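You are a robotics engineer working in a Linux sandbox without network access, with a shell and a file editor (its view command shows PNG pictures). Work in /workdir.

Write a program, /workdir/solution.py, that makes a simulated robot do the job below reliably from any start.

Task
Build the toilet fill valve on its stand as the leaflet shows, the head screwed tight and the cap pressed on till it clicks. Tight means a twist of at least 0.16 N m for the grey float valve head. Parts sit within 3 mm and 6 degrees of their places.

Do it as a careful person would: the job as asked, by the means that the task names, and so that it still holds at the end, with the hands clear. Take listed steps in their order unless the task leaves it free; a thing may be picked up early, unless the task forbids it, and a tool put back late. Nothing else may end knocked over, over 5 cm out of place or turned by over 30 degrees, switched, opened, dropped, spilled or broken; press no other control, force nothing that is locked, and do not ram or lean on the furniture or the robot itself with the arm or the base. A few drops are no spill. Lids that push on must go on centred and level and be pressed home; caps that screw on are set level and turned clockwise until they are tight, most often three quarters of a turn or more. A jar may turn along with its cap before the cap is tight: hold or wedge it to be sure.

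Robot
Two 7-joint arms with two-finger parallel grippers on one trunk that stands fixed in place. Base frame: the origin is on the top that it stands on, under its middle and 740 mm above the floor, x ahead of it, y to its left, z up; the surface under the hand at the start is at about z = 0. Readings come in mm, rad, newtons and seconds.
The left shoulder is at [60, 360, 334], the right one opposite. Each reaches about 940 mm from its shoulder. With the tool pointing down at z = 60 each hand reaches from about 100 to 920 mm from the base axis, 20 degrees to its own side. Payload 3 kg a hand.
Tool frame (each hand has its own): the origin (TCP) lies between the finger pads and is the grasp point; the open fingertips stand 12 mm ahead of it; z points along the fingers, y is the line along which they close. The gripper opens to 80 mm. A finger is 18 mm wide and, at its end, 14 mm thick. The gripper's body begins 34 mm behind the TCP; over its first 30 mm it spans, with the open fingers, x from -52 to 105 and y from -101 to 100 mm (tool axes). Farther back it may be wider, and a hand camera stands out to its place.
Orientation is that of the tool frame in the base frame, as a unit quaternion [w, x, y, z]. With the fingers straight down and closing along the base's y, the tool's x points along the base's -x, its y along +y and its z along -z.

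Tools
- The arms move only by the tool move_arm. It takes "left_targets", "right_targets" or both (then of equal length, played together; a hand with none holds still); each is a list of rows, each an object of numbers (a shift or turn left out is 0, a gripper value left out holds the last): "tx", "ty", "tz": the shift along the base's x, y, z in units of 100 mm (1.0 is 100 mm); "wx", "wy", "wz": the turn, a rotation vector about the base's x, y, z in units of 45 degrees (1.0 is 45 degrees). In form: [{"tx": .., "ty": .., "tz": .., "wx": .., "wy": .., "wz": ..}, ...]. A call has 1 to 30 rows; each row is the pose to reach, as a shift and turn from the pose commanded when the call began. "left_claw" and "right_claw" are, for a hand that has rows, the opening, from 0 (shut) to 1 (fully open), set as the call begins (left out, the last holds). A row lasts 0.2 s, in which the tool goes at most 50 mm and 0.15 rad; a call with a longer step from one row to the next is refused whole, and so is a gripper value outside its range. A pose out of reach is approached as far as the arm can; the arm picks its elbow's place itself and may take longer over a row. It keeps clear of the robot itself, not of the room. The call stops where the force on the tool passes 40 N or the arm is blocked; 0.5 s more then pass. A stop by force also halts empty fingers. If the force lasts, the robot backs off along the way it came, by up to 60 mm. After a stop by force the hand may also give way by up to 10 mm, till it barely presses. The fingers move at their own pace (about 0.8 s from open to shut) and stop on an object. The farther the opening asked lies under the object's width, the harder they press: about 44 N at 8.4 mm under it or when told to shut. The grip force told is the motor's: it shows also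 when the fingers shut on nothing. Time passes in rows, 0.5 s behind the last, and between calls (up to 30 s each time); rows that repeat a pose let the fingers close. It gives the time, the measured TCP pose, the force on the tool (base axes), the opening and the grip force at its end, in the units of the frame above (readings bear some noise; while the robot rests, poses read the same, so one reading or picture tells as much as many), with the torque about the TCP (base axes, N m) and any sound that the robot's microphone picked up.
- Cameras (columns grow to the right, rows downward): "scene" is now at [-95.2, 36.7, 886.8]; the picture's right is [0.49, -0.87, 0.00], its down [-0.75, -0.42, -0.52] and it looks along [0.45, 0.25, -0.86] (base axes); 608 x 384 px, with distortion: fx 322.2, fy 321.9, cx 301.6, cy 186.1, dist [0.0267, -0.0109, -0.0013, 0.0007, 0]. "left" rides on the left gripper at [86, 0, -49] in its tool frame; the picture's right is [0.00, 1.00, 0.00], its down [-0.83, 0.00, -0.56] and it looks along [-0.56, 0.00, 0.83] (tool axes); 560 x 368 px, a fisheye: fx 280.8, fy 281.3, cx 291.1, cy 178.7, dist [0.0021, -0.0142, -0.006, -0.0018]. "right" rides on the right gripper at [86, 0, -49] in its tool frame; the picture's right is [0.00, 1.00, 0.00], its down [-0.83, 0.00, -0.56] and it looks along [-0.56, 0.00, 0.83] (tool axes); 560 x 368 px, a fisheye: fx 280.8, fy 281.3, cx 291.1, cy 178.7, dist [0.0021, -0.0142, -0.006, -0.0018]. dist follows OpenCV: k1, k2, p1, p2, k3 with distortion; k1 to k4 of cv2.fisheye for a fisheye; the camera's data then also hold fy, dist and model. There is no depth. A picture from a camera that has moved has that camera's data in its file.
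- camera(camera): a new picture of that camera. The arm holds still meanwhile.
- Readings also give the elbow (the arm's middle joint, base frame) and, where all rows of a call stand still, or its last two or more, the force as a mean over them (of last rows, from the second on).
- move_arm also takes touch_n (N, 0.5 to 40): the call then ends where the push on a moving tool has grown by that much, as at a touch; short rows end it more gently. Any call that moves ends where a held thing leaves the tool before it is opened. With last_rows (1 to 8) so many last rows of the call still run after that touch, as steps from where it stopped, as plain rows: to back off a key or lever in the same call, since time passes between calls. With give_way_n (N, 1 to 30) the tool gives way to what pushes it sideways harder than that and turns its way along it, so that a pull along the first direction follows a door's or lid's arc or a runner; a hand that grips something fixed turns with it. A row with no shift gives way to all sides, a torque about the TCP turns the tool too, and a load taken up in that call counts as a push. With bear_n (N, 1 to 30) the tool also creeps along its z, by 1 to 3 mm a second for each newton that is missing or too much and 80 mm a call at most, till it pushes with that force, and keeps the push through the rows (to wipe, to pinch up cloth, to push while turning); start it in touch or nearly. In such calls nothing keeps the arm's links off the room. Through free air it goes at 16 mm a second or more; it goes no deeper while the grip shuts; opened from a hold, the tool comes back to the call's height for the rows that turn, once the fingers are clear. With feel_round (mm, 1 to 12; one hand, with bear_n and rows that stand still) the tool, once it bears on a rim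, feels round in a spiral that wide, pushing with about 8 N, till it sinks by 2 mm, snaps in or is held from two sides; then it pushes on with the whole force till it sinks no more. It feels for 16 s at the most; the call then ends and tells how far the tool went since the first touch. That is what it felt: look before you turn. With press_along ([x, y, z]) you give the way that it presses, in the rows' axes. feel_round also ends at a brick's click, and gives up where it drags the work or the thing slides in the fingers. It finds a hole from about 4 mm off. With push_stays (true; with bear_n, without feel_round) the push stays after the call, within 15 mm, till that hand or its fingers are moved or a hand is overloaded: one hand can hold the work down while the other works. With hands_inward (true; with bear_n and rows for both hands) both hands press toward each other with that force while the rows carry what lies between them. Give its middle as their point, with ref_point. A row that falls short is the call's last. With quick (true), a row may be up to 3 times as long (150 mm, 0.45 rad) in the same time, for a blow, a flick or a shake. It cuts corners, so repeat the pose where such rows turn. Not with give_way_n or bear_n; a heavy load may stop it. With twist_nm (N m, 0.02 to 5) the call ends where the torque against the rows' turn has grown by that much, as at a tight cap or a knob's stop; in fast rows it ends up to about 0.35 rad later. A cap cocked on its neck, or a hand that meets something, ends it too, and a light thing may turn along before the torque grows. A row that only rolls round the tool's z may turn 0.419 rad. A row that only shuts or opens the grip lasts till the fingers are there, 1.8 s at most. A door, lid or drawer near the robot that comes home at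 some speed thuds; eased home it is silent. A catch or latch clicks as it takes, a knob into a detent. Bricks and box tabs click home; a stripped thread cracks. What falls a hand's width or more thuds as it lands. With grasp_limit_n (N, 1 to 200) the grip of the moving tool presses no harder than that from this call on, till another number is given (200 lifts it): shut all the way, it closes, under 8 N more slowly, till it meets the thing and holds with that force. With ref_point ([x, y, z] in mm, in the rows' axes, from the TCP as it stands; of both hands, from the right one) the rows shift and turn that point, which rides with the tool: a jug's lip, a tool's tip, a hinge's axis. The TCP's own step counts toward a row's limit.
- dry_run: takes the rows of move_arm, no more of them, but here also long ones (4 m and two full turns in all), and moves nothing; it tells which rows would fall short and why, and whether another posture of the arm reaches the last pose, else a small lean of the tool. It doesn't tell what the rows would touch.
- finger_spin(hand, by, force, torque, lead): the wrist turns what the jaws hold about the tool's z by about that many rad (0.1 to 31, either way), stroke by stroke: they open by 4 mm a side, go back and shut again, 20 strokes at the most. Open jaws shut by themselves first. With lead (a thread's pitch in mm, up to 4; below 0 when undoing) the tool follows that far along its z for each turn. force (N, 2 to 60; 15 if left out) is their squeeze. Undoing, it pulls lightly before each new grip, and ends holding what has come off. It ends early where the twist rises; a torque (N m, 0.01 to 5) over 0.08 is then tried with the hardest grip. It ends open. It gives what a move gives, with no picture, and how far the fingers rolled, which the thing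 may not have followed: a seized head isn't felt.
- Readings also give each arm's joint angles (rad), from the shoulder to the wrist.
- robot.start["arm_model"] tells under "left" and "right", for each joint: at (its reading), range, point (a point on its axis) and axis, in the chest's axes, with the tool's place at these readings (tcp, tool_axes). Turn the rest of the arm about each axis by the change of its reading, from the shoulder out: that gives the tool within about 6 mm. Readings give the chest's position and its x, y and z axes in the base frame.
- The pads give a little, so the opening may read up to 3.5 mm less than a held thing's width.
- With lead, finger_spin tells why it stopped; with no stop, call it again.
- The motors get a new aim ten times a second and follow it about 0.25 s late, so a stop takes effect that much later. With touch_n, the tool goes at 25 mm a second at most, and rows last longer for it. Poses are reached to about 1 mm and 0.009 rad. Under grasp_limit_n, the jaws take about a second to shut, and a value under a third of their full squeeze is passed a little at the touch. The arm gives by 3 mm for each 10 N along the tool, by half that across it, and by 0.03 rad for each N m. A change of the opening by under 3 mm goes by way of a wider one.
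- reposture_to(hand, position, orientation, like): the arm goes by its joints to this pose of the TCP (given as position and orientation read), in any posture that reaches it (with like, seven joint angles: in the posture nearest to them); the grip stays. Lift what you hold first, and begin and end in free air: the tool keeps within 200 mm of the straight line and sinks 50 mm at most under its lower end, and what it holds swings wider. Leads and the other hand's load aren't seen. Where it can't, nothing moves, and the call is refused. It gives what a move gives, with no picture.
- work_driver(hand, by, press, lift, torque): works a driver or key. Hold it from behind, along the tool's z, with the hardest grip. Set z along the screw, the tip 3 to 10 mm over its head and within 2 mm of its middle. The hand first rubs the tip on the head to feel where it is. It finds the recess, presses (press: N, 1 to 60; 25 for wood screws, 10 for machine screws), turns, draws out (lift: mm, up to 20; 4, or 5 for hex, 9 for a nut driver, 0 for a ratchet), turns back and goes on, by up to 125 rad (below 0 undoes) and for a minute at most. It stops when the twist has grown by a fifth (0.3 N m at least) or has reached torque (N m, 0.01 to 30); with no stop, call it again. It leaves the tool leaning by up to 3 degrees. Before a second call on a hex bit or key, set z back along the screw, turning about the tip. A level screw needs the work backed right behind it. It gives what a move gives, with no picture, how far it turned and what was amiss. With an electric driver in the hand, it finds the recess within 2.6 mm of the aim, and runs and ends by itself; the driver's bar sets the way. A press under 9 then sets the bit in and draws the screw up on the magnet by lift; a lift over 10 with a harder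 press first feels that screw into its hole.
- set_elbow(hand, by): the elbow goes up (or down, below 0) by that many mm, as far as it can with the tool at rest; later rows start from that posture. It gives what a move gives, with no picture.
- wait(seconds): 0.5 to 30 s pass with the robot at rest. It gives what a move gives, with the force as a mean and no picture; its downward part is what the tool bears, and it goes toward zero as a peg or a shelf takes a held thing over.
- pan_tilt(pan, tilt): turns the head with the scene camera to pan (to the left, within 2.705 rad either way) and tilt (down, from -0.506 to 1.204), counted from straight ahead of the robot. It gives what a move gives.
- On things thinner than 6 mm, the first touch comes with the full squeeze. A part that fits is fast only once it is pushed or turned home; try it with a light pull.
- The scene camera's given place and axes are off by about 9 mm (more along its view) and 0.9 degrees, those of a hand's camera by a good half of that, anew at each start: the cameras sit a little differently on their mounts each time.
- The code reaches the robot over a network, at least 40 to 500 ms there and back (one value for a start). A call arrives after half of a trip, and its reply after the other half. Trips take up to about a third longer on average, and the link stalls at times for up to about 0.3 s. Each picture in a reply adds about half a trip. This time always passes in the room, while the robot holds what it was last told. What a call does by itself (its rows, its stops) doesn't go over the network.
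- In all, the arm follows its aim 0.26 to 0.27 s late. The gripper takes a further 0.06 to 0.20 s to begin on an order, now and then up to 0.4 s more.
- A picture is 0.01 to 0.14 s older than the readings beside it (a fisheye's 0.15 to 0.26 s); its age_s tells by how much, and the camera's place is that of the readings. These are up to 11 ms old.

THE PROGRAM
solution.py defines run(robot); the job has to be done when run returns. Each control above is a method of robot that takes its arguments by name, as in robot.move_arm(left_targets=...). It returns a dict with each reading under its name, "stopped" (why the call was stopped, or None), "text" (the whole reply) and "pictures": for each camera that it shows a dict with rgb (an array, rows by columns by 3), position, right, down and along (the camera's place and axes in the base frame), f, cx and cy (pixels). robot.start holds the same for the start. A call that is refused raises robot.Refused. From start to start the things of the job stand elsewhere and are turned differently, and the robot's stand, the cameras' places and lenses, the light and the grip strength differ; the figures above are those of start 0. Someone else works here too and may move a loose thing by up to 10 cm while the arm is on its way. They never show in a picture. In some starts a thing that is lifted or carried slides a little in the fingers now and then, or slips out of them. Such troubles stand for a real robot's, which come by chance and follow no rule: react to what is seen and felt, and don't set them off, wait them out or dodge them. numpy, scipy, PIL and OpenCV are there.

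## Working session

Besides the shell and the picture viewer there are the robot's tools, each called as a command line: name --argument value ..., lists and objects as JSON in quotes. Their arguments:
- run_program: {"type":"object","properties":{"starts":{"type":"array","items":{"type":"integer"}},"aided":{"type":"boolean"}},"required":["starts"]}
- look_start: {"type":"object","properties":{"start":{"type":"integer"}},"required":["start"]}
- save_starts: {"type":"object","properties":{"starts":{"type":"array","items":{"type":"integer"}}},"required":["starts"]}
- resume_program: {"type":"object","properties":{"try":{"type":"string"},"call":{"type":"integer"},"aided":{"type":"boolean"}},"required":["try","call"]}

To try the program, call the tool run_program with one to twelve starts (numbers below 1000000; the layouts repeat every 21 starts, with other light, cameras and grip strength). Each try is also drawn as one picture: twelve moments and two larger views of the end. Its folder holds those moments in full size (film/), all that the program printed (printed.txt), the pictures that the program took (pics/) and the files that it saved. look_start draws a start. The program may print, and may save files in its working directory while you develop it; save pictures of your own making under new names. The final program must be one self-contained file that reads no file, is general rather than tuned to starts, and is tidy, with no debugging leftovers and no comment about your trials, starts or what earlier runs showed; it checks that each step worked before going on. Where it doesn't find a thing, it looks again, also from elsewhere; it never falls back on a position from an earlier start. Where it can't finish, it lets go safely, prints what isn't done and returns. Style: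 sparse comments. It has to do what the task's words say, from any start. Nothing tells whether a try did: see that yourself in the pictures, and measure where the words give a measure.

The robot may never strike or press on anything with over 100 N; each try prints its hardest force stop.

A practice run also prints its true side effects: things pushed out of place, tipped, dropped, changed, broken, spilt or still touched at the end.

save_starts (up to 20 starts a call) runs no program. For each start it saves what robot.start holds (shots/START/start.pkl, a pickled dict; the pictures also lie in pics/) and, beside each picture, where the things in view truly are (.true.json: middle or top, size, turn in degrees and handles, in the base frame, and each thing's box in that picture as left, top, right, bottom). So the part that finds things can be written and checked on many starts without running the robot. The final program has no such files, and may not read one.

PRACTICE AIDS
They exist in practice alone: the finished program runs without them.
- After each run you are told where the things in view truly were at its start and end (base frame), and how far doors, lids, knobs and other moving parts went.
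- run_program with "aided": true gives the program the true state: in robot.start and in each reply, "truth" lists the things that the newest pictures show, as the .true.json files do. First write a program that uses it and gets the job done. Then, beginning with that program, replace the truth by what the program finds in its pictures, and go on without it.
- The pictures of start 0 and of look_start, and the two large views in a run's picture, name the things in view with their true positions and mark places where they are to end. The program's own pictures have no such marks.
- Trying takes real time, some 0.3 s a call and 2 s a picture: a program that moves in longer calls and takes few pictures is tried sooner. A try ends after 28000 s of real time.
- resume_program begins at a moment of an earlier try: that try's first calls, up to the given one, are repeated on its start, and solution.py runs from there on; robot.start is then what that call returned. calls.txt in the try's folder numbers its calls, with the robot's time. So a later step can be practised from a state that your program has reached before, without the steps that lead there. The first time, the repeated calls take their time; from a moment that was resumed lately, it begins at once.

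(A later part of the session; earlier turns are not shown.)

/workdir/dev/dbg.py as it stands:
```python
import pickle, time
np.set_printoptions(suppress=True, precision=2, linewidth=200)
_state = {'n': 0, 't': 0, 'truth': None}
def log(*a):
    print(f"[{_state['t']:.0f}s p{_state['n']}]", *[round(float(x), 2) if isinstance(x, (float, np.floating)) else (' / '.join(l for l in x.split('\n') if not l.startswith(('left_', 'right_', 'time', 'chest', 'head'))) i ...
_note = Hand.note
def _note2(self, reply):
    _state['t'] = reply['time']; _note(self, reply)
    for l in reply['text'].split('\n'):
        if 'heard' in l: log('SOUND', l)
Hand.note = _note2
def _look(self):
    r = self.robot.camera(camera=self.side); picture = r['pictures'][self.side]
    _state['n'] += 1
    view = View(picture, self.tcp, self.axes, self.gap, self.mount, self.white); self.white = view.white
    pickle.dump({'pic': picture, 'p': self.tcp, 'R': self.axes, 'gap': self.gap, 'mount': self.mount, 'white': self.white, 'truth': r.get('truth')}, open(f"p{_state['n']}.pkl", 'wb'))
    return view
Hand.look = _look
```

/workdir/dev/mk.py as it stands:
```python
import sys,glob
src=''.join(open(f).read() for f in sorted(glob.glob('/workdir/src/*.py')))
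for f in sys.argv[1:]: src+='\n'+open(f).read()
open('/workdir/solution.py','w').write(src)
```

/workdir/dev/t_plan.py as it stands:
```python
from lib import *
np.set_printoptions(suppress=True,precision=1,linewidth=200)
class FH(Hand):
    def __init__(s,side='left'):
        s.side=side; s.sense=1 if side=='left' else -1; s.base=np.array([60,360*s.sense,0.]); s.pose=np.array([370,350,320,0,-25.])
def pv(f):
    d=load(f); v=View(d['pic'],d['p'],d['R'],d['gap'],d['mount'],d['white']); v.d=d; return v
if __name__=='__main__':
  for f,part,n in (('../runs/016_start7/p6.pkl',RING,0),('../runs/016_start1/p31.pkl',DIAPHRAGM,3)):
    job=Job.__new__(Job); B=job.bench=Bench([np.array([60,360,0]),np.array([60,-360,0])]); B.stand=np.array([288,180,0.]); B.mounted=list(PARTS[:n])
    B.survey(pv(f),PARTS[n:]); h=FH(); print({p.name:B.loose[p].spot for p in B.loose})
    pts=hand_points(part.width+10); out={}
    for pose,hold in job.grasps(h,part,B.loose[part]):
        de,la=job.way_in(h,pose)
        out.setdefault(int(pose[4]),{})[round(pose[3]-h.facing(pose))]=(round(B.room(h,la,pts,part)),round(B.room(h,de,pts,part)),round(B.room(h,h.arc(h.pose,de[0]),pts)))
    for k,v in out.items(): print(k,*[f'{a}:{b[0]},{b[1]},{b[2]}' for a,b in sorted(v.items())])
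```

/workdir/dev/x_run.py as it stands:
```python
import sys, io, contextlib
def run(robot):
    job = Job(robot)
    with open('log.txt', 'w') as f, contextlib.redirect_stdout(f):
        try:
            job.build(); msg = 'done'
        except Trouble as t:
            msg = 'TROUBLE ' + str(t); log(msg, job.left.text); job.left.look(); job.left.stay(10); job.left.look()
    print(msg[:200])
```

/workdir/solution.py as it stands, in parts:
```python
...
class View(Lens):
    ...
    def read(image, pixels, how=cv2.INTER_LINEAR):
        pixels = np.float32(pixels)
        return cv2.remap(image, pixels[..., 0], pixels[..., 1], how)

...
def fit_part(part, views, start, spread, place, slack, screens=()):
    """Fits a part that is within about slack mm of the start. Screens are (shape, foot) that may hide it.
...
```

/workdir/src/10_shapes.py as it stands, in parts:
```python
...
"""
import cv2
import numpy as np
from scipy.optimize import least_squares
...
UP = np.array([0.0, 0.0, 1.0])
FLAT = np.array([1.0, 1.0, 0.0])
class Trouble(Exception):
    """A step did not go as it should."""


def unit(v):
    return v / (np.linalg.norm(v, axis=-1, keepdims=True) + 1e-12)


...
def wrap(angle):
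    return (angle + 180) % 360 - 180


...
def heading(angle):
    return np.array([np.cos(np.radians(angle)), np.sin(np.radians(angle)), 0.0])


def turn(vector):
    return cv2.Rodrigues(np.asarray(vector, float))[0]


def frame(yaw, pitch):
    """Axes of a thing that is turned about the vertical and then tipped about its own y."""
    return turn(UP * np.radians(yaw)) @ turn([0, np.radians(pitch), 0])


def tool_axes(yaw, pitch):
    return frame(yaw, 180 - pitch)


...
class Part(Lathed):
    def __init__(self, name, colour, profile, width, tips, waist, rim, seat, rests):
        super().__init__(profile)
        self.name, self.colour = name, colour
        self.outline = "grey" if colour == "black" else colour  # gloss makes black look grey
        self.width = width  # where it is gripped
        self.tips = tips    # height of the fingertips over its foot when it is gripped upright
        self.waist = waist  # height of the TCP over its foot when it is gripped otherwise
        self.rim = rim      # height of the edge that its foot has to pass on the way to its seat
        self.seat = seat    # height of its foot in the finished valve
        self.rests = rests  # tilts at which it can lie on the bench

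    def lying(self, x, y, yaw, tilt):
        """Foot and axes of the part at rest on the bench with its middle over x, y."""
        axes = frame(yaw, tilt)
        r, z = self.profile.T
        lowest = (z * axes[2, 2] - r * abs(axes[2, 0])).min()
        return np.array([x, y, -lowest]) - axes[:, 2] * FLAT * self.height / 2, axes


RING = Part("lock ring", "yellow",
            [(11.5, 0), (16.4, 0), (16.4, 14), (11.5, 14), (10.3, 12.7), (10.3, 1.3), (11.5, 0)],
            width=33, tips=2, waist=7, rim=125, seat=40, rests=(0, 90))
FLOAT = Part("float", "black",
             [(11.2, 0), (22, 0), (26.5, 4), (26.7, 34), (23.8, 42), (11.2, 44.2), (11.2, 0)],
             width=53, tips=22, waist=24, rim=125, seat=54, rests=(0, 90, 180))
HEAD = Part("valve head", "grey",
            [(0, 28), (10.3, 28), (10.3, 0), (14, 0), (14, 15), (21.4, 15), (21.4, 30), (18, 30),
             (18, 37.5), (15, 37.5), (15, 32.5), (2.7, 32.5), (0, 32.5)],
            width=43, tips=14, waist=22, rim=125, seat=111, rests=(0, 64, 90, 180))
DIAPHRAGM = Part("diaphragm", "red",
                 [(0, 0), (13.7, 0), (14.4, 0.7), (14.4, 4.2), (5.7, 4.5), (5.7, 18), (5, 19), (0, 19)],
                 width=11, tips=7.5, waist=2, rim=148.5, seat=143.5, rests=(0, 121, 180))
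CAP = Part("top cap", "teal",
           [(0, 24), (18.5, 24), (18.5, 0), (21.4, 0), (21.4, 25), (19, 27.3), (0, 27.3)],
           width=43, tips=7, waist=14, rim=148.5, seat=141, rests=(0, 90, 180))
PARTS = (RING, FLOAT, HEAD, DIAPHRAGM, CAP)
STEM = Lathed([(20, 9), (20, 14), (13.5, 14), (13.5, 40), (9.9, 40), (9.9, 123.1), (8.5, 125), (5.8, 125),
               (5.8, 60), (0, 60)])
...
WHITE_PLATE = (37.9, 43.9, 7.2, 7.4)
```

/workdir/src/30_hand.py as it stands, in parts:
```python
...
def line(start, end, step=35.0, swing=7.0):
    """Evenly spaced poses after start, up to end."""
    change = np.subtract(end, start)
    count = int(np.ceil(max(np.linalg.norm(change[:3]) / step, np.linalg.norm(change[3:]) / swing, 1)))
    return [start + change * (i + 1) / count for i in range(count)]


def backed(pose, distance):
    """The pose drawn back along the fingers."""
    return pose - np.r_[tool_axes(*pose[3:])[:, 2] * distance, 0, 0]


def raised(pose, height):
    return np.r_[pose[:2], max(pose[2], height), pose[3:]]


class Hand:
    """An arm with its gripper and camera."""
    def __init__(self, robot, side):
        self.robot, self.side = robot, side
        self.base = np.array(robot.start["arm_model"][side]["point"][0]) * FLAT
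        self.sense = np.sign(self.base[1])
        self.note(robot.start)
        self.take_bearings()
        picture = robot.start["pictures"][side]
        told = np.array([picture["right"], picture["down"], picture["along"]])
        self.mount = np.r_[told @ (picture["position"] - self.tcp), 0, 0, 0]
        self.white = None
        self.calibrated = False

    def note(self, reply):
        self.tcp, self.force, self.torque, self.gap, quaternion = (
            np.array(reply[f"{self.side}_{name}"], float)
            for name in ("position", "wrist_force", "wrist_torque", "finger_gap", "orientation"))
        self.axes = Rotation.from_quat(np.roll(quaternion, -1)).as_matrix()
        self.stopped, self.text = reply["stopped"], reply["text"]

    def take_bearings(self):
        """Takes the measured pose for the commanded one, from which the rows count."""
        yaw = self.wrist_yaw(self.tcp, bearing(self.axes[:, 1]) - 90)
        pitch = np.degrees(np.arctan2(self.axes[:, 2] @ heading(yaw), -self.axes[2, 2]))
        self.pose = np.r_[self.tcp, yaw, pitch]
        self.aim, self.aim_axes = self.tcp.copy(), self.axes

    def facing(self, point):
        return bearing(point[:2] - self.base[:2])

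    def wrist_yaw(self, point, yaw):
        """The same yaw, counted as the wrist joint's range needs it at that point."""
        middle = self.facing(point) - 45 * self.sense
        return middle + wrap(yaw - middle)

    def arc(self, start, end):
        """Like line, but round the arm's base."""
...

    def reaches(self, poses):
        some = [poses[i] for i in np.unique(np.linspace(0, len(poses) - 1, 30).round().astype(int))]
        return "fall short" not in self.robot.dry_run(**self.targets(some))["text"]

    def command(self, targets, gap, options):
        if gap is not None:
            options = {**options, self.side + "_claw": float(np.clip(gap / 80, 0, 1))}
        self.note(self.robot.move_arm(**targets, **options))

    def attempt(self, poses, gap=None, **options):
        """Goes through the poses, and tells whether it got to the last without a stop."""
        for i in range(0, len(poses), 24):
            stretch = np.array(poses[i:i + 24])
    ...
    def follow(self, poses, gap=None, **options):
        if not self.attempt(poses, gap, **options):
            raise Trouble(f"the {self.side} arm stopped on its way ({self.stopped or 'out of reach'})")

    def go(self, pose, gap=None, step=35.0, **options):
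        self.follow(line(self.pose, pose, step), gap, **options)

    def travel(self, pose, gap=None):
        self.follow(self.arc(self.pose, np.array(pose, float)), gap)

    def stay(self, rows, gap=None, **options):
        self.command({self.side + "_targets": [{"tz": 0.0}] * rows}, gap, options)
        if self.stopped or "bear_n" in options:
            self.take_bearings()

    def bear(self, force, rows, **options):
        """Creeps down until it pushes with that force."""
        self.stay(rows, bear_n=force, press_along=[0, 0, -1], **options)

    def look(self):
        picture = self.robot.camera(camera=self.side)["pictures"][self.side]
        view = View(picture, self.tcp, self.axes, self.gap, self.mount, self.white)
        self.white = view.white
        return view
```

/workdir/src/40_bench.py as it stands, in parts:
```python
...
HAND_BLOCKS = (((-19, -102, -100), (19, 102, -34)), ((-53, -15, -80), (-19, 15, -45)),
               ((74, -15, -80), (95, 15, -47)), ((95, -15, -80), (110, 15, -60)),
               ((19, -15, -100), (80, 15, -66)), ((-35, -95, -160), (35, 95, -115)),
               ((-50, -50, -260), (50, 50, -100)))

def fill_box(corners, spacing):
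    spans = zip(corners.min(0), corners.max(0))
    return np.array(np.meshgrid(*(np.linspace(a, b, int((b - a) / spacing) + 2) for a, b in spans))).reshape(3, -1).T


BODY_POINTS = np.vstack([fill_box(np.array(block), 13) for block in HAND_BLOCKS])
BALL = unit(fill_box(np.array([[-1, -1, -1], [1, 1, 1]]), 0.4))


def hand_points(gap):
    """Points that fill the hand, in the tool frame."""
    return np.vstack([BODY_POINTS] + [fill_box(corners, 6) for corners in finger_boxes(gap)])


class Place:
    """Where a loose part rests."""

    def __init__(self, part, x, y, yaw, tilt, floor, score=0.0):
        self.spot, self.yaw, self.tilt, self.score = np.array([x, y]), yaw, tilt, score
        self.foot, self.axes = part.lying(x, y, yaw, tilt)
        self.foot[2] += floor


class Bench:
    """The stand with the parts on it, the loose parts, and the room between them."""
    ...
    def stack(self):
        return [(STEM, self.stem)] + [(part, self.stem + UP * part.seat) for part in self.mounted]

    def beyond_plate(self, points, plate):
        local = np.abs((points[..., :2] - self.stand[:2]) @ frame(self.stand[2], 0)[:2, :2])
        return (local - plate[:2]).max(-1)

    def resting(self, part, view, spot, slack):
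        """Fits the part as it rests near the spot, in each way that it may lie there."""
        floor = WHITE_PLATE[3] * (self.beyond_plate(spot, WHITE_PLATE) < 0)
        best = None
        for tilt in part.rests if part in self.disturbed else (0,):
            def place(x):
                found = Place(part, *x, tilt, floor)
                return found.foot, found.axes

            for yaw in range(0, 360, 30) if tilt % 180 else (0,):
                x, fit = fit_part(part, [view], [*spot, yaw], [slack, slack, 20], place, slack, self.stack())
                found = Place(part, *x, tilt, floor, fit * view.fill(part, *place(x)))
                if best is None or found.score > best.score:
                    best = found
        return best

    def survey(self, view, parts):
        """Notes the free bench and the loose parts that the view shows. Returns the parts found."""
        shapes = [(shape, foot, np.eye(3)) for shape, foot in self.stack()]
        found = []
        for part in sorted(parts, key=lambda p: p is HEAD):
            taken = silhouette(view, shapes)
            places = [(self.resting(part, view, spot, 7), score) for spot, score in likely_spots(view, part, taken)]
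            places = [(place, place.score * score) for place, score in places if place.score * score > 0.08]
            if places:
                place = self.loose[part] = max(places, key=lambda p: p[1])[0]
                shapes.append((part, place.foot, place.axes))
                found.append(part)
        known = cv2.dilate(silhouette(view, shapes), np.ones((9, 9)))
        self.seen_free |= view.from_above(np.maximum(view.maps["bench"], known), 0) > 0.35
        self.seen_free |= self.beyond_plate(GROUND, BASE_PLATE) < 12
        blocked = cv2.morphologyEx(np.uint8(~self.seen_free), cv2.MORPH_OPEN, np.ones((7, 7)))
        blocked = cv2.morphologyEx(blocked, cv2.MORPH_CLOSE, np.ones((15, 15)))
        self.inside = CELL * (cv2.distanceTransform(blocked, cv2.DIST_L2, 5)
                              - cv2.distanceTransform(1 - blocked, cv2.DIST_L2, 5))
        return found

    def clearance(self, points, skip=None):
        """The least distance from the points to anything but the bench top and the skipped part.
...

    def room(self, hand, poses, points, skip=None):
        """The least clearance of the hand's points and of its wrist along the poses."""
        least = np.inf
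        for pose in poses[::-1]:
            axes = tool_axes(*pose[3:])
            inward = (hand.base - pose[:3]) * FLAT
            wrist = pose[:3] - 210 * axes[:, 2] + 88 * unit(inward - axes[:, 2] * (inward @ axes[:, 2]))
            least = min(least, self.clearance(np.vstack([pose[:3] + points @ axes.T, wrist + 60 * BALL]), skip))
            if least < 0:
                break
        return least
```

```bash
cd /workdir && cp -r src dev/src_v1 && python3 - <<'E'
s=open('src/10_shapes.py').read()
s=s.replace('''    """A step did not go as it should."""
''','''    """A step did not go as it should."""


class Slipped(Trouble):
    """The part is no longer in the fingers."""
''')
s=s.replace("self.width = width  # where it is gripped","self.width = width  # where it is gripped when upright")
open('src/10_shapes.py','w').write(s)

s=open('src/30_hand.py').read()
s=s.replace('''        self.sense = np.sign(self.base[1])
''','''        self.sense = np.sign(self.base[1])
        self.heard = ""
        self.hold = None
        self.way_out = []
''')
s=s.replace('''        self.stopped, self.text = reply["stopped"], reply["text"]
''','''        self.stopped = reply["stopped"]
        self.heard += " ".join(row for row in reply["text"].splitlines() if row.startswith("heard"))
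''')
s=s.replace('''        self.note(self.robot.move_arm(**targets, **options))
''','''        self.note(self.robot.move_arm(**targets, **options))
        if self.hold and ("left the tool" in (self.stopped or "") or self.gap < self.hold.width - 6):
            self.take_bearings()
            raise Slipped(f"the {self.hold.part.name} slipped out of the fingers")
''')
s=s.replace('''    def look(self):
''','''    def grip(self):
        self.stay(1, gap=0, grasp_limit_n=200)
        self.stay(2)

    def release(self, play=14):
        self.hold = None
        self.stay(4, gap=self.gap + play)
        self.take_bearings()

    def withdraw(self, height):
        """Goes up to that height, by the way it came down."""
        poses = [pose for pose in self.way_out if pose[2] > self.pose[2] + 1] or [self.pose]
        self.follow(line(self.pose, poses[0]) + poses[1:] + line(poses[-1], raised(poses[-1], height)))
        self.way_out = []

    def twist(self):
        """The torque against a clockwise turn, as a mean of several readings."""
        readings = []
        for _ in range(4):
            self.stay(1)
            readings.append(self.torque[2])
        return np.mean(readings)

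    def raise_elbow(self):
        self.note(self.robot.set_elbow(hand=self.side, by=300))
        self.take_bearings()

    def look(self):
''')
open('src/30_hand.py','w').write(s)

s=open('src/40_bench.py').read()
s=s.replace('''((-35, -95, -160), (35, 95, -115)),
               ((-50, -50, -260), (50, 50, -100)))''','''((-30, -95, -160), (30, 95, -110)))''')
s=s.replace('''BODY_POINTS = np.vstack([fill_box(np.array(block), 13) for block in HAND_BLOCKS])
''','''BODY_POINTS = np.vstack([fill_box(np.array(block), 13) for block in HAND_BLOCKS]
                        + [48 * heading(a) - UP * h for a in range(0, 360, 15) for h in range(100, 290, 13)])
''')
s=s.replace('''    def __init__(self, part, x, y, yaw, tilt, floor, score=0.0):
        self.spot, self.yaw, self.tilt, self.score = np.array([x, y]), yaw, tilt, score
        self.foot, self.axes = part.lying(x, y, yaw, tilt)
        self.foot[2] += floor
''','''    def __init__(self, part, x, y, yaw, tilt, floor):
        self.spot, self.yaw, self.tilt, self.floor = np.array([x, y]), yaw, tilt, floor
        self.foot, self.axes = part.lying(x, y, yaw, tilt)
        self.foot[2] += floor
        self.fit = self.fill = 0.0

    @property
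    def score(self):
        return self.fit * self.fill
''')
old=s[s.index("    def resting(self"):s.index("    def survey(self")]
new='''    def refit(self, part, views, spot, yaw, tilt, slack):
        """The part's place as the views show it, within about slack mm of the spot."""
        floor = WHITE_PLATE[3] * (self.beyond_plate(spot, WHITE_PLATE) < 0)

        def place(x):
            found = Place(part, *x, tilt, floor)
            return found.foot, found.axes

        x, fit = fit_part(part, views, [*spot, yaw], [slack, slack, 20], place, slack, self.stack())
        found = Place(part, *x, tilt, floor)
        found.fit, found.fill = fit, np.mean([view.fill(part, *place(x)) for view in views])
        return found

    def resting(self, part, views, spot):
        """Fits the part near the spot in each way that it may lie there, and returns the best."""
        ways = [(yaw, tilt) for tilt in (part.rests if part in self.disturbed else (0,))
                for yaw in (range(0, 360, 30) if tilt % 180 else (0,))]
        return max((self.refit(part, views, spot, *way, 7) for way in ways), key=lambda place: place.score)

'''
s=s.replace(old,new)
s=s.replace("self.resting(part, view, spot, 7)","self.resting(part, [view], spot)")
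s=s.replace('''    def room(self, hand''','''    def free_spots(self, base):
        """Clear places on the bench within easy reach of the arm at that base, the roomiest first."""
        spots = [base + heading(angle) * reach for angle in range(-80, 81, 10) for reach in (285, 320)]
        around = np.array([heading(angle) * 25 + UP * 10 for angle in range(0, 360, 45)])
        room = [min(self.clearance(spot + around), np.linalg.norm(spot - self.stem) - 80) for spot in spots]
        return [spots[i] for i in np.argsort(room)[::-1] if room[i] > 10]

    def room(self, hand''')
open('src/40_bench.py','w').write(s)
E
cat > src/50_job.py <<'E'


# ---------------------------------------------------------------- the job

LOOKOUTS = ((370, 350, 320, 0, -25), (340, 130, 330, -30, -25), (330, 560, 330, 40, -25), (330, 330, 280, -5, -42))
RESTS = {"left": (345, 640, 380, 45, 0), "right": (380, -250, 380, 0, 0)}
PITCHES = (-58, -53, -47, -40, -32, -24, -16, -8, 0, 12, 24, 33)
PITCH_RANGE = (-55, 33)  # within which the hand's body clears the bench
PECKS = [np.zeros(3)] + [heading(angle) * r for r in (1.1, 2.2) for angle in (0, 180, 60, 240, 120, 300)]
TIGHT = 0.3  # N m, a good margin over what is asked


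def tip_drop(pitch):
    """How far the fingertips reach below the TCP."""
    return 12 * np.cos(np.radians(pitch)) + 9 * abs(np.sin(np.radians(pitch)))


def lowest_height(pitch):
    """The least height of the TCP at which the hand clears what is under it."""
    return max(tip_drop(pitch), -(BODY_POINTS @ tool_axes(0, pitch)[2]).min()) + 2


class Hold:
    """How a part sits in the fingers: the TCP in the part's axes, and the pitch that puts it upright."""

    def __init__(self, part, width, foot, pose, tilt):
        ahead, _, above = (pose[:3] - foot) @ frame(pose[3], tilt)
        self.part, self.width, self.values = part, width, np.array([ahead, above, pose[4] + tilt])
        self.bias = None  # of the camera's idea of these values

    @property
    def tilt_left(self):
        """The least tilt at which the part can be set down."""
        return self.values[2] - np.clip(self.values[2], *PITCH_RANGE)

    def pose(self, foot, yaw, tilt=0):
        ahead, above, lean = self.values
        return np.r_[foot + frame(yaw, tilt) @ [ahead, 0, above], yaw, lean - tilt]

    def place(self, hand, values=None):
        ahead, above, lean = self.values if values is None else values
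        axes = hand.axes @ tool_axes(0, lean).T
        return hand.tcp - axes @ [ahead, 0, above], axes

    def measure(self, hand):
        """The values as the camera sees them, and the share of the part's edges that bear them out."""
        view, best = hand.look(), (self.values, 0.0)
        for shift in ((0, 0, 0), (0, 5, 0), (0, 10, 0), (5, 3, 0), (-5, 3, 0), (0, 0, 15), (0, 0, -15)):
            x = self.values + shift
            for _ in range(2):
                x, fit = fit_part(self.part, [view], x, [3, 3, 6], lambda x: self.place(hand, x), 3)
            if fit > best[1] + 0.03:
                best = x, fit
            if fit > 0.45:
                break
        log('in hand', best[0] - self.values, best[1], view.fill(self.part, *self.place(hand, best[0])), hand.gap)  #DBG
        return best

    def review(self, hand):
        """Makes up for a slide in the fingers, if the camera shows one."""
        values, fit = self.measure(hand)
        if fit > 0.33 and self.bias is None:
            self.bias = values - self.values
        elif fit > 0.33 and np.any(np.abs(values - self.bias - self.values) > [0.8, 1.5, 2.5]):
            log('SLID', values - self.bias - self.values)  #DBG
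            self.values = values - self.bias


class Job:
    def __init__(self, robot):
        self.left, self.right = Hand(robot, "left"), Hand(robot, "right")
        self.bench = Bench([self.left.base, self.right.base])
        self.troubles = (Trouble, robot.Refused)
        self.tight = False

    @property
    def safe_height(self):
        return self.bench.top + 60

    def park(self, hand):
        rest = np.array(RESTS[hand.side], float)
        hand.go(raised(hand.pose, 300))
        hand.travel(rest, gap=80)

    # ---- looking

    def find_stand(self):
        hand = self.left
        for lookout in LOOKOUTS:
            hand.travel(lookout, gap=80)
            view = hand.look()
            self.bench.stand = find_stand(view)
            if self.bench.stand is not None and self.calibrate(hand, [view]):
                return
        raise Trouble("the stand was not found")

    def calibrate(self, hand, views):
        """Looks at the stand from all round to learn how the hand's camera sits."""
        bench = self.bench
        hand.travel([*bench.stand[:2], 320, hand.facing(bench.stem) + 60 * hand.sense, 0])
        for swing, pitch, height in ((98, 0, 75), (18, -25, 125), (-72, 0, 75), (8, 0, 35)):
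            yaw = hand.facing(bench.stem) + swing * hand.sense
            hand.travel([*bench.stand[:2], bench.top + height, yaw, pitch])
            views.append(hand.look())
        hand.withdraw(self.safe_height)
        mount, stand, fit = calibrate(views, hand.mount, bench.stand, bench.mounted)
        log('calibrate', hand.side, mount - hand.mount, stand, fit)  #DBG
        if fit > 0.4:
            hand.mount, hand.calibrated = mount, True
            if hand is self.left:
                bench.stand = stand
        return hand.calibrated

    def locate(self, part, first):
        """Looks over the bench, from one lookout after the other, till the part is found."""
        hand, bench = self.left, self.bench
        waiting = [p for p in PARTS if p not in bench.mounted]
        for i in range(len(LOOKOUTS)):
            hand.travel(LOOKOUTS[(first + i) % len(LOOKOUTS)], gap=80)
            hand.raise_elbow()
            found = bench.survey(hand.look(), waiting)
            log('survey', *[(p.name, bench.loose[p].spot.round(1).tolist(), bench.loose[p].tilt, round(float(bench.loose[p].score), 2)) for p in found])  #DBG
            if part in found:
                return bench.loose[part]
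        raise Trouble(f"the {part.name} was not found")

    def inspect(self, part):
        """How far the part on the stand is from its seat: sideways, in height and in tilt. None if it is not there."""
        hand, bench = self.left, self.bench
        seat = bench.stem + UP * part.seat
        height = max(bench.top, part.seat + part.height + 6) + 30
        hand.go(raised(hand.pose, height), gap=80)
        views = []
        for swing in sorted((45, -45), key=lambda s: abs(hand.facing(seat) + s - hand.pose[3])):
            hand.travel(np.r_[seat[:2], height, hand.facing(seat) + swing, 0])
            views.append(hand.look())
        hand.go(raised(hand.pose, height + 30))

        def place(x):
            return seat + x[:3], turn(np.radians([x[3], x[4], 0]))

        fits = [fit_part(part, views, [0, 0, lift, 0, 0], [2, 2, 5, 8, 8], place, 5, bench.stack()) for lift in (0, 6)]
        x, fit = max(fits, key=lambda f: f[1])
        fill = np.mean([view.fill(part, *place(x)) for view in views])
        log('inspect', part.name, x, fit, fill, truth_of(part))  #DBG
        return np.array([np.hypot(*x[:2]), abs(x[2]), np.hypot(*x[3:])]) if fit > 0.3 and fill > 0.2 else None

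    # ---- taking and putting down

    def grasps(self, hand, part, place):
        """Poses at which the hand could take the part, each with its hold; the easiest first."""
        if place.tilt % 180:
            turns = [(place.yaw, place.tilt), (place.yaw + 180, -place.tilt)]
        else:
            turns = [(yaw, tilt) for yaw in hand.facing(place.spot) + np.arange(0, 360, 15)
                     for tilt in {place.tilt, -place.tilt}]
        easy_yaw, easy_pitch = self.left.facing(place.spot), 0
        if hand is self.right:
            easy_yaw, easy_pitch = easy_yaw + 180, 24
        ways = []
        for yaw, tilt in turns:
            for pitch in PITCHES:
                if tilt:
                    point, width = place.foot + place.axes[:, 2] * part.waist, 2 * part.radius
                    outline = np.array([(s * r, 0, z - part.waist) for r, z in part.profile for s in (1, -1)])
                    depth = -(outline @ tool_axes(0, pitch + tilt)[:, 2]).min()
                    point = point - tool_axes(yaw, pitch)[:, 2] * max(depth - 27, 0)
                else:
                    point, width = place.foot + UP * (part.tips + tip_drop(pitch)), part.width
                pose = raised(np.r_[point, hand.wrist_yaw(point, yaw), pitch], place.floor + lowest_height(pitch))
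                hold = Hold(part, width, place.foot, pose, tilt)
                if abs(hold.tilt_left) <= max(25, abs(tilt) - 80):
                    cost = abs(pitch - easy_pitch) / 8 + abs(wrap(yaw - easy_yaw)) / 60 + abs(hold.tilt_left) / 4
                    ways.append((cost, pose, hold))
        return [way[1:] for way in sorted(ways, key=lambda way: way[0])]

    def way_in(self, hand, pose):
        """The poses from the safe height down to this one, the last stretch along the fingers."""
        reach = np.linalg.norm(pose[:2] - hand.base[:2])
        corner = backed(pose, np.clip(290 - reach, 50, 130) if pose[4] else 50)
        gate = raised(corner, self.safe_height)
        return [gate] + line(gate, corner, 25) + line(corner, backed(pose, 45), 25) + line(backed(pose, 45), pose, 15)

    def approach(self, hand, ways, part):
        """Goes to just before the first of these (pose, hold) that has room and is within reach, and returns it."""
        bench, hopeless = self.bench, set()
        for play, margin in ((16, 7), (10, 2.5)):
            for i, (pose, hold) in enumerate(ways):
                if i in hopeless or not hand.might_reach(pose):
                    continue
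                points, descent = hand_points(hold.width + play), self.way_in(hand, pose)
                if bench.room(hand, descent, points, part) < margin:
                    continue
                route = hand.arc(hand.pose, descent[0])
                beyond = pose + np.r_[7 * unit((self.left.base - pose[:3]) * FLAT), 0, 0]
                if bench.room(hand, route, points) > 5 and hand.reaches(route + descent + [beyond]):
                    log('plan', hand.side, pose, hold.values, play)  #DBG
                    hand.follow(route, gap=None if hand.hold else hold.width + play)
                    hand.way_out = descent[::-1]
                    hand.follow(descent[1:-3])
                    return pose, hold
                hopeless.add(i)
        return None

    def pick(self, hand, part, trusting):
        """Takes the part and lifts it. Tells whether the hand had a way to get at it."""
        bench, place = self.bench, self.bench.loose[part]
        way = self.approach(hand, self.grasps(hand, part, place), part)
        if way is None:
            return False
        pose, hold = way
        view, near = hand.look(), place
        for slack in (6, 3):
            near = bench.refit(part, [view], near.spot, near.yaw, near.tilt, slack)
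        log('near', near.spot, near.yaw, near.fit, near.fill)  #DBG
        if near.fit < 0.33 or near.fill < 0.12 or np.linalg.norm(near.spot - place.spot) > 7:
            if not trusting:
                raise Trouble(f"the {part.name} is no longer where it was seen")
            near = place
        tilt = hold.values[2] - pose[4]
        pose = hold.pose(near.foot, pose[3] + wrap(near.yaw - place.yaw) * bool(tilt % 180), tilt)
        hand.go(backed(pose, 25))
        hand.follow(line(hand.pose, pose, 5), touch_n=4)
        hand.grip()
        log('grip', hand.gap, hand.force, hand.tcp - pose[:3])  #DBG
        if abs(hand.gap - hold.width) > 4:
            bench.disturbed.add(part)
            raise Trouble(f"the {part.name} was not gripped as planned")
        hand.hold = Hold(part, hold.width, near.foot, np.r_[hand.tcp, pose[3:]], tilt)
        del bench.loose[part]
        hand.hold.review(hand)
        hand.go(hand.pose + [0, 0, 6, 0, 0])
        hand.withdraw(self.safe_height)
        return True

    def put_down(self, hand):
        """Sets the held part on a free spot, as nearly upright as the hand can."""
        hold = hand.hold
        hold.review(hand)
        ways = []
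        for spot in self.bench.free_spots(self.left.base)[:6]:
            for swing in sorted(range(-180, 180, 30), key=abs):
                yaw = hand.wrist_yaw(spot, hand.facing(spot) + swing)
                pose = hold.pose(hold.part.lying(*spot[:2], yaw, hold.tilt_left)[0], yaw, hold.tilt_left)
                ways.append((raised(pose, lowest_height(pose[4])), hold))
        way = self.approach(hand, ways, None)
        if way is None:
            raise Trouble(f"there is no room to put the {hold.part.name} down")
        hand.go(way[0] + [0, 0, 12, 0, 0])
        hand.attempt(line(hand.pose, way[0], 2), touch_n=4)
        log('put down', hand.tcp - way[0][:3], hand.stopped)  #DBG
        hand.release()
        hand.withdraw(self.safe_height)

    def take(self, part):
        """Gets the part into the left hand. One that lies over or is out of its reach is set right first."""
        last, misses = None, 0
        for _ in range(8):
            place = self.locate(part, misses // 2)
            unmoved = last is not None and np.linalg.norm(place.spot - last.spot) < 4
            last = place
            try:
                if self.pick(self.left, part, unmoved):
                    if place.tilt == 0:
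                        return self.left.hold
                    self.put_down(self.left)
                    continue
                self.park(self.left)
                if not self.right.calibrated:
                    self.calibrate(self.right, [])
                if not self.pick(self.right, part, unmoved):
                    raise Trouble(f"the {part.name} is out of reach")
                self.put_down(self.right)
                self.park(self.right)
            except self.troubles as trouble:
                misses += 1
                self.recover(trouble)
        raise Trouble(f"the {part.name} could not be taken")

    def recover(self, trouble):
        """Empties both hands and brings them clear."""
        print(f"Trouble: {trouble}.")
        log('recover', self.left.tcp, self.right.tcp)  #DBG
        for hand in (self.right, self.left):
            if hand.hold:
                self.bench.disturbed.add(hand.hold.part)
                if not isinstance(trouble, Slipped):
                    try:
                        hand.withdraw(self.safe_height)
                        self.put_down(hand)
                    except Slipped:
                        pass
                    except self.troubles:
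                        hand.attempt(line(hand.pose, np.r_[hand.pose[:2], 20, hand.pose[3:]], 5), touch_n=5)
            hand.release()
            hand.withdraw(self.safe_height)
        if self.right.tcp[1] > RESTS["right"][1] + 50:
            self.park(self.right)

    # ---- fitting

    def carry(self, hold):
        """Brings the part over the stem."""
        hand, bench, part = self.left, self.bench, hold.part
        points = hand_points(part.width)
        hold.review(hand)
        for swing in (15, 45, -15, -45, 75, -75, 100, -105, -135, -165):
            yaw = hand.facing(bench.stem) + swing
            gate = hold.pose(bench.stem + UP * self.safe_height, yaw)
            low = raised(hold.pose(bench.stem + UP * part.seat, yaw), STEM.height - 28)
            route = hand.arc(hand.pose, gate)
            if (bench.room(hand, route, points) > 5 and bench.room(hand, [low], BODY_POINTS) > 2
                    and hand.reaches(route + line(gate, low))):
                hand.follow(route)
                hold.review(hand)
                hand.go(hold.pose(bench.stem + UP * (bench.top + 12), yaw))
                return
        raise Trouble(f"the {part.name} cannot be brought over the stem")

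    def enter(self, hold):
        """Lowers the part past the rim that guides it, trying round about if it catches."""
        hand, part, stem = self.left, hold.part, self.bench.stem
        yaw, slides = hand.pose[3], part in (RING, FLOAT)

        def caught():
            return hold.place(hand)[0][2] > part.rim - 3.5

        for shift in PECKS if slides else PECKS[:3]:
            hand.go(hold.pose(stem + shift + UP * (part.rim + 4), yaw))
            below = hold.pose(stem + shift + UP * (part.rim - 12), yaw)
            hand.attempt(line(hand.pose, below, 1.5), touch_n=14 if slides else 6)
            log('touched', hold.place(hand)[0] - stem, hand.force, hand.stopped and hand.stopped[:30])  #DBG
            if hand.stopped and caught() and not slides:
                hand.bear(10, 5, feel_round=4)
                log('felt', hold.place(hand)[0] - stem, hand.force, hand.stopped)  #DBG
            if not caught():
                return
        raise Trouble(f"the {part.name} does not go on")

    def set_on(self, part):
        """Takes the part, puts it on the valve and lets go of it."""
        hand = self.left
        hold = self.take(part)
        self.carry(hold)
        self.enter(hold)
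        if part in (RING, FLOAT):
            hand.attempt(line(hand.pose, np.r_[hand.pose[:2], STEM.height - 28, hand.pose[3:]], 5), touch_n=14)
        elif part is CAP:
            hand.bear(20, 10)
        log('set on', hold.place(hand)[0] - self.bench.stem, hand.force, hand.stopped)  #DBG
        hand.release()

    def screw_head(self):
        """Turns the head clockwise, stroke by stroke, till it is tight."""
        hand, stem = self.left, self.bench.stem
        start, height = hand.facing(stem) + 80, HEAD.seat + 6 + HEAD.tips + 12
        if abs(hand.pose[4]) > 10:
            hand.withdraw(self.safe_height + 20)
        for _ in range(12):
            hand.stay(1, gap=HEAD.width + 14)
            hand.go(raised(np.r_[stem[:2], height, start, 0], hand.pose[2]))
            hand.go(np.r_[stem[:2], height, start, 0])
            hand.grip()
            if abs(hand.gap - HEAD.width) > 4:
                raise Trouble("the valve head is not on the stem")
            while hand.pose[3] > start - 150:
                end = np.r_[hand.pose[:3], start - 160, 0]
                if not hand.attempt(line(hand.pose, end, swing=10), bear_n=3, twist_nm=0.1) and self.tighten():
                    hand.release()
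                    return
                log('stroke', hand.pose, hand.force, hand.torque, hand.gap, hand.stopped)  #DBG
            height = max(hand.tcp[2], HEAD.seat + HEAD.tips + 8)
            hand.release()
        raise Trouble("the valve head does not come tight")

    def tighten(self):
        hand = self.left
        for _ in range(8):
            twist = hand.twist()
            log('twist', hand.pose, hand.force, twist)  #DBG
            if twist > TIGHT:
                self.tight = True
                return True
            hand.go(hand.pose - [0, 0, 0, np.clip((TIGHT - twist) * 30, 3, 7), 0])
        return False

    def press_cap(self):
        """Presses on the cap's top with the shut fingers."""
        hand, stem = self.left, self.bench.stem
        top = np.r_[stem[:2], CAP.seat + CAP.height + 12, hand.facing(stem), 0]
        hand.travel(top + [0, 0, 30, 0, 0], gap=10)
        hand.attempt(line(hand.pose, top - [0, 0, 2, 0, 0], 2), touch_n=5)
        hand.bear(28, 10)
        hand.go(top + [0, 0, 30, 0, 0])
        hand.take_bearings()

    def fit(self, part):
        """Fits the part, going by what the camera shows on the valve after each attempt."""
        started = False
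        for _ in range(5):
            try:
                if not started:
                    self.set_on(part)
                if part is HEAD:
                    self.screw_head()
                elif part is CAP and "snap" not in self.left.heard:
                    self.press_cap()
            except self.troubles as trouble:
                self.recover(trouble)
            off = self.inspect(part)
            started = off is not None and all(off < [4, 9, 10])
            fast = {HEAD: self.tight, CAP: "snap" in self.left.heard}.get(part, True)
            if started and fast and all(off < [3, 3, 6]):
                self.bench.mounted.append(part)
                self.bench.loose.pop(part, None)
                return
            self.bench.disturbed.add(part)
        raise Trouble(f"the {part.name} could not be fitted")

    def build(self):
        try:
            self.park(self.right)
            self.find_stand()
            for part in PARTS:
                self.fit(part)
        except self.troubles as trouble:
            print(f"Giving up: {trouble}.")
        with suppress(*self.troubles):
            self.park(self.left)
        missing = [part.name for part in PARTS if part not in self.bench.mounted]
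        print("Not fitted: " + ", ".join(missing) + "." if missing else "The fill valve is built.")


def run(robot):
    Job(robot).build()
E
python3 - <<'E'
s=open('/workdir/src/10_shapes.py').read()
s=s.replace('import cv2\n','from contextlib import suppress\n\nimport cv2\n',1)
open('/workdir/src/10_shapes.py','w').write(s)
s=open('/workdir/src/30_hand.py').read()
s=s.replace('''    def reaches(self''','''    def might_reach(self, pose):
        """A quick test that the wrist is neither folded against the shoulder nor turned too far."""
        behind = backed(pose, 200)
        return (np.linalg.norm(behind[:2] - self.base[:2]) > 235
                and abs(pose[3] - self.facing(pose) + 45 * self.sense) <= 150)

    def reaches(self''')
open('/workdir/src/30_hand.py','w').write(s)
s=open('/workdir/dev/dbg.py').read()
s=s.replace("    _state['n'] += 1\n","    _state['n'] += 1; _state['truth'] = r.get('truth')\n")
s=s.replace("_state['t'] = reply['time']; _note","_state['t'] = reply['time']; self.text = reply['text']; _note")
s+='''
def truth_of(part):
    t = _state['truth'] or []
    if isinstance(t, dict): t = t.get('things', [])
    return [(x['centre'], x['tilt']) for x in t if part.name in x['name'] and (part is not FLOAT or 'black' in x['name'])]
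_elbow = Hand.raise_elbow
def _elbow2(self):
    _elbow(self); log('elbow', [l for l in self.text.split('\\n') if l.startswith((self.side + '_elbow', self.side + '_joint'))], self.stopped)
Hand.raise_elbow = _elbow2
'''
open('/workdir/dev/dbg.py','w').write(s)
open('/workdir/dev/x_run.py','w').write('''import sys, io, contextlib, traceback
def run(robot):
    with open('log.txt', 'w', buffering=1) as f, contextlib.redirect_stdout(f):
        try: Job(robot).build()
        except Exception: print('CRASH', traceback.format_exc())
    print(' '.join(l.strip()[:70] for l in open('log.txt') if not l.startswith('[') or 'SLID' in l)[:600])
''')
E
python3 dev/mk.py dev/dbg.py dev/x_run.py; python3 -m pyflakes solution.py 2>/dev/null | head; cd dev; cat > t_spots.py <<'E'
from t_plan import *
import time
job=Job.__new__(Job); B=job.bench=Bench([np.array([60,360,0]),np.array([60,-360,0])]); B.stand=np.array([288,180,0.]); B.mounted=list(PARTS[:3])
job.left=FH(); job.right=FH('right')
B.survey(pv('../runs/016_start1/p31.pkl'),PARTS[3:])
print([s[:2].round().tolist() for s in B.free_spots(job.left.base)])
t=time.time(); w=job.grasps(job.right,DIAPHRAGM,B.loose[DIAPHRAGM]); print(len(w),time.time()-t,w[0][0],w[0][1].values)
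for part in PARTS:
  for tilt in part.rests:
    w=job.grasps(job.left,part,Place(part,330,400,20,tilt,0)); print(part.name,tilt,len(w),w[0][0],w[0][1].values,w[0][1].tilt_left)
E
python3 t_spots.py
```

```text
[[345.0, 360.0], [375.0, 416.0], [380.0, 360.0], [169.0, 59.0], [157.0, 92.0], [341.0, 409.0], [243.0, 578.0], [375.0, 304.0], [341.0, 311.0], [116.0, 45.0], [361.0, 469.0], [305.0, 566.0], [266.0, 605.0], [203.0, 113.0], [203.0, 607.0], [220.0, 83.0], [109.0, 79.0]]
288 0.0643613338470459 [205.7 274.3  22.1 152.1  24. ] [ 0.  22.1 24. ]
lock ring 0 288 [330.  400.   14.    8.4   0. ] [ 0. 14.  0.] 0.0
lock ring 90 8 [ 330.  400.   17. -160.   33.] [  0.6   7.  -57. ] -2.0
float 0 288 [330.  400.   34.    8.4   0. ] [ 0. 34.  0.] 0.0
float 90 8 [ 333.2  401.2   29.  -160.    33. ] [  2.3  25.5 -57. ] -2.0
float 180 96 [327.2 399.6  24.5   8.4  33. ] [   2.8   19.7 -147. ] -92.0
valve head 0 288 [330.  400.   26.    8.4   0. ] [ 0. 26.  0.] 0.0
valve head 64 14 [332.7 401.   22.3  20.  -32. ] [ 0. 22. 32.] 0.0
valve head 90 8 [ 333.1  401.1   21.4 -160.    33. ] [ -0.  22. -57.] -2.0
valve head 180 96 [330.  400.   17.    8.4  33. ] [  -0.    20.5 -147. ] -92.0
diaphragm 0 288 [330.  400.   19.5   8.4   0. ] [ 0.  19.5  0. ] 0.0
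diaphragm 121 4 [324.  397.8  23.1  20.  -58. ] [-8.2 -3.  63. ] 30.0
diaphragm 180 96 [330.  400.   17.    8.4  33. ] [  -0.    2. -147.] -92.0
top cap 0 288 [330.  400.   19.    8.4   0. ] [ 0. 19.  0.] 0.0
top cap 90 8 [ 330.3  400.1   21.4 -160.    33. ] [ -0.  14. -57.] -2.0
top cap 180 96 [330.  400.   17.    8.4  33. ] [  -0.    10.3 -147. ] -92.0
```

```bash
cd /workdir && python3 - <<'E'
s=open('src/50_job.py').read()
s=s.replace("                if abs(hold.tilt_left) <= max(25, abs(tilt) - 80):","                if abs(hold.tilt_left) <= max(25, abs(tilt) - 80) and pose[2] - point[2] < 7:")
open('src/50_job.py','w').write(s)
E
python3 dev/mk.py dev/dbg.py dev/x_run.py
```

```text
(no output)
```

run_program --starts '[1,3,4,5]' --aided true

```text
start 1: the program ran to its end; ended at 412 s after 298 calls; force stops 0; side effects: none; picture: runs/020_start1/film.png
truly, at the start (base frame, mm): yellow lock ring middle [278.0, 323.0, 7.0], turned -95.0 degrees; black float middle [406.0, 278.0, 22.0], turned -103.0 degrees; red diaphragm middle [204.0, 274.0, 10.0], turned -65.0 degrees; grey float valve head middle [383.0, 367.0, 19.0], turned -71.0 degrees; teal top cap middle [296.0, 497.0, 14.0], turned -51.0 degrees; fill valve leaflet middle [565.0, 338.0, 133.0], turned -94.0 degrees; mixer leaflet middle [547.0, -240.0, 133.0], turned -90.0 degrees
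truly, at the end (base frame, mm): yellow lock ring middle [288.0, 180.0, 47.0], turned -112.0 degrees; black float middle [288.0, 180.0, 76.0], turned -113.0 degrees; red diaphragm middle [288.0, 180.0, 153.0], turned 173.0 degrees; grey float valve head middle [288.0, 180.0, 130.0], turned -96.0 degrees; teal top cap middle [288.0, 180.0, 155.0], turned -110.0 degrees; mixer lever middle [249.0, -137.0, 128.0], turned -35.0 degrees; chrome dome middle [268.0, -110.0, 100.0], turned -35.0 degrees; mixer leaflet middle [547.0, -240.0, 133.0], turned -90.0 degrees; new cartridge middle [357.0, -246.0, 33.0], turned -35.0 degrees; scrap tray middle [318.0, -365.0, 13.0], turned -90.0 degrees
Trouble: the lock ring is no longer where it was seen. [130s p25] SLID [ 0.22  1.84 -0.25] Giving up: the left arm stopped on its way (out of reach). Not fitted: top cap.

start 3: the program ran to its end; ended at 474 s after 351 calls; force stops 0; side effects: none; picture: runs/020_start3/film.png
truly, at the start (base frame, mm): yellow lock ring middle [219.0, 321.0, 7.0], turned -74.0 degrees; black float middle [383.0, 217.0, 22.0], turned -101.0 degrees; red diaphragm middle [158.0, 271.0, 10.0], turned -90.0 degrees; grey float valve head middle [401.0, 330.0, 19.0], turned -106.0 degrees; teal top cap middle [360.0, 433.0, 14.0], turned -111.0 degrees; fill valve leaflet middle [568.0, 282.0, 133.0], turned -87.0 degrees; mixer lever middle [249.0, -137.0, 128.0], turned -35.0 degrees; chrome dome middle [268.0, -110.0, 100.0], turned -35.0 degrees; mixer leaflet middle [547.0, -240.0, 133.0], turned -90.0 degrees
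truly, at the end (base frame, mm): yellow lock ring middle [288.0, 180.0, 47.0], turned -47.0 degrees; black float middle [287.0, 180.0, 76.0], turned -101.0 degrees; red diaphragm middle [288.0, 180.0, 153.0], turned -61.0 degrees; grey float valve head middle [288.0, 180.0, 130.0], turned -124.0 degrees; teal top cap middle [288.0, 180.0, 155.0], turned -148.0 degrees; mixer lever middle [249.0, -137.0, 128.0], turned -35.0 degrees; chrome dome middle [268.0, -110.0, 100.0], turned -35.0 degrees; mixer leaflet middle [547.0, -240.0, 133.0], turned -90.0 degrees; new cartridge middle [357.0, -246.0, 33.0], turned -35.0 degrees; scrap tray middle [318.0, -365.0, 13.0], turned -90.0 degrees
Trouble: the lock ring is no longer where it was seen. Trouble: the left arm stopped on its way (out of reach). Trouble: the left arm stopped on its way (out of reach). [358s p40] SLID [-6.21  1.51 -1.69] Trouble: the right arm stopped on its way (out of reach). Giving up: the left arm stopped on its way (out of reach). Not fitted: top cap.

start 4: the program ran to its end; ended at 401 s after 238 calls; force stops 0; side effects: none; picture: runs/020_start4/film.png
truly, at the start (base frame, mm): yellow lock ring middle [200.0, 282.0, 7.0], turned -81.0 degrees; black float middle [371.0, 252.0, 22.0], turned -82.0 degrees; red diaphragm middle [403.0, 354.0, 10.0], turned -52.0 degrees; grey float valve head middle [396.0, 441.0, 19.0], turned -105.0 degrees; teal top cap middle [276.0, 512.0, 14.0], turned -118.0 degrees; fill valve leaflet middle [559.0, 334.0, 133.0], turned -85.0 degrees; mixer lever middle [249.0, -137.0, 128.0], turned -35.0 degrees; chrome dome middle [268.0, -110.0, 100.0], turned -35.0 degrees; mixer leaflet middle [547.0, -240.0, 133.0], turned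 -90.0 degrees
truly, at the end (base frame, mm): yellow lock ring middle [288.0, 180.0, 47.0], turned -124.0 degrees; black float middle [288.0, 179.0, 76.0], turned -86.0 degrees; red diaphragm middle [288.0, 180.0, 153.0], turned -75.0 degrees; grey float valve head middle [288.0, 180.0, 130.0], turned -145.0 degrees; teal top cap middle [288.0, 180.0, 155.0], turned -178.0 degrees; mixer lever middle [249.0, -137.0, 128.0], turned -35.0 degrees; chrome dome middle [268.0, -110.0, 100.0], turned -35.0 degrees; mixer leaflet middle [547.0, -240.0, 133.0], turned -90.0 degrees; new cartridge middle [357.0, -246.0, 33.0], turned -35.0 degrees; scrap tray middle [318.0, -365.0, 13.0], turned -90.0 degrees
Giving up: the left arm stopped on its way (out of reach). Not fitted: top cap.

start 5: the program ran to its end; ended at 851 s after 496 calls; force stops 0; side effects: none; picture: runs/020_start5/film.png
truly, at the start (base frame, mm): yellow lock ring middle [201.0, 288.0, 7.0], turned -118.0 degrees; black float middle [390.0, 279.0, 22.0], turned -107.0 degrees; red diaphragm middle [368.0, 356.0, 10.0], turned -63.0 degrees; grey float valve head middle [389.0, 418.0, 19.0], turned -91.0 degrees; teal top cap middle [338.0, 491.0, 14.0], turned -113.0 degrees; fill valve leaflet middle [551.0, 315.0, 133.0], turned -94.0 degrees; mixer lever middle [249.0, -137.0, 128.0], turned -35.0 degrees; chrome dome middle [268.0, -110.0, 100.0], turned -35.0 degrees; mixer leaflet middle [547.0, -240.0, 133.0], turned -90.0 degrees
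truly, at the end (base frame, mm): yellow lock ring middle [288.0, 180.0, 47.0], turned -159.0 degrees; black float middle [401.0, 199.0, 27.0], turned -172.0 degrees; red diaphragm middle [368.0, 356.0, 10.0], turned -63.0 degrees; grey float valve head middle [389.0, 418.0, 19.0], turned -91.0 degrees; teal top cap middle [338.0, 491.0, 14.0], turned -113.0 degrees; mixer lever middle [249.0, -137.0, 128.0], turned -35.0 degrees; chrome dome middle [268.0, -110.0, 100.0], turned -35.0 degrees; mixer leaflet middle [547.0, -240.0, 133.0], turned -90.0 degrees; new cartridge middle [357.0, -246.0, 33.0], turned -35.0 degrees; scrap tray middle [318.0, -365.0, 13.0], turned -90.0 degrees
Trouble: the left arm stopped on its way (out of reach). Trouble: the float slipped out of the fingers. Trouble: the float is out of reach. Trouble: the float is out of reach. Trouble: the float is out of reach. Trouble: the float is out of reach. Trouble: the float is out of reach. Trouble: the float is out of reach. Trouble: the float is out of reach. Trouble: the float could not be taken. Trouble: the float is out of reach. Trouble: the float is out of reach. Trouble: the float is out of reach. Trouble: the float is out of reach. Trouble: the float is out of reach. Trouble: the float is out
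```

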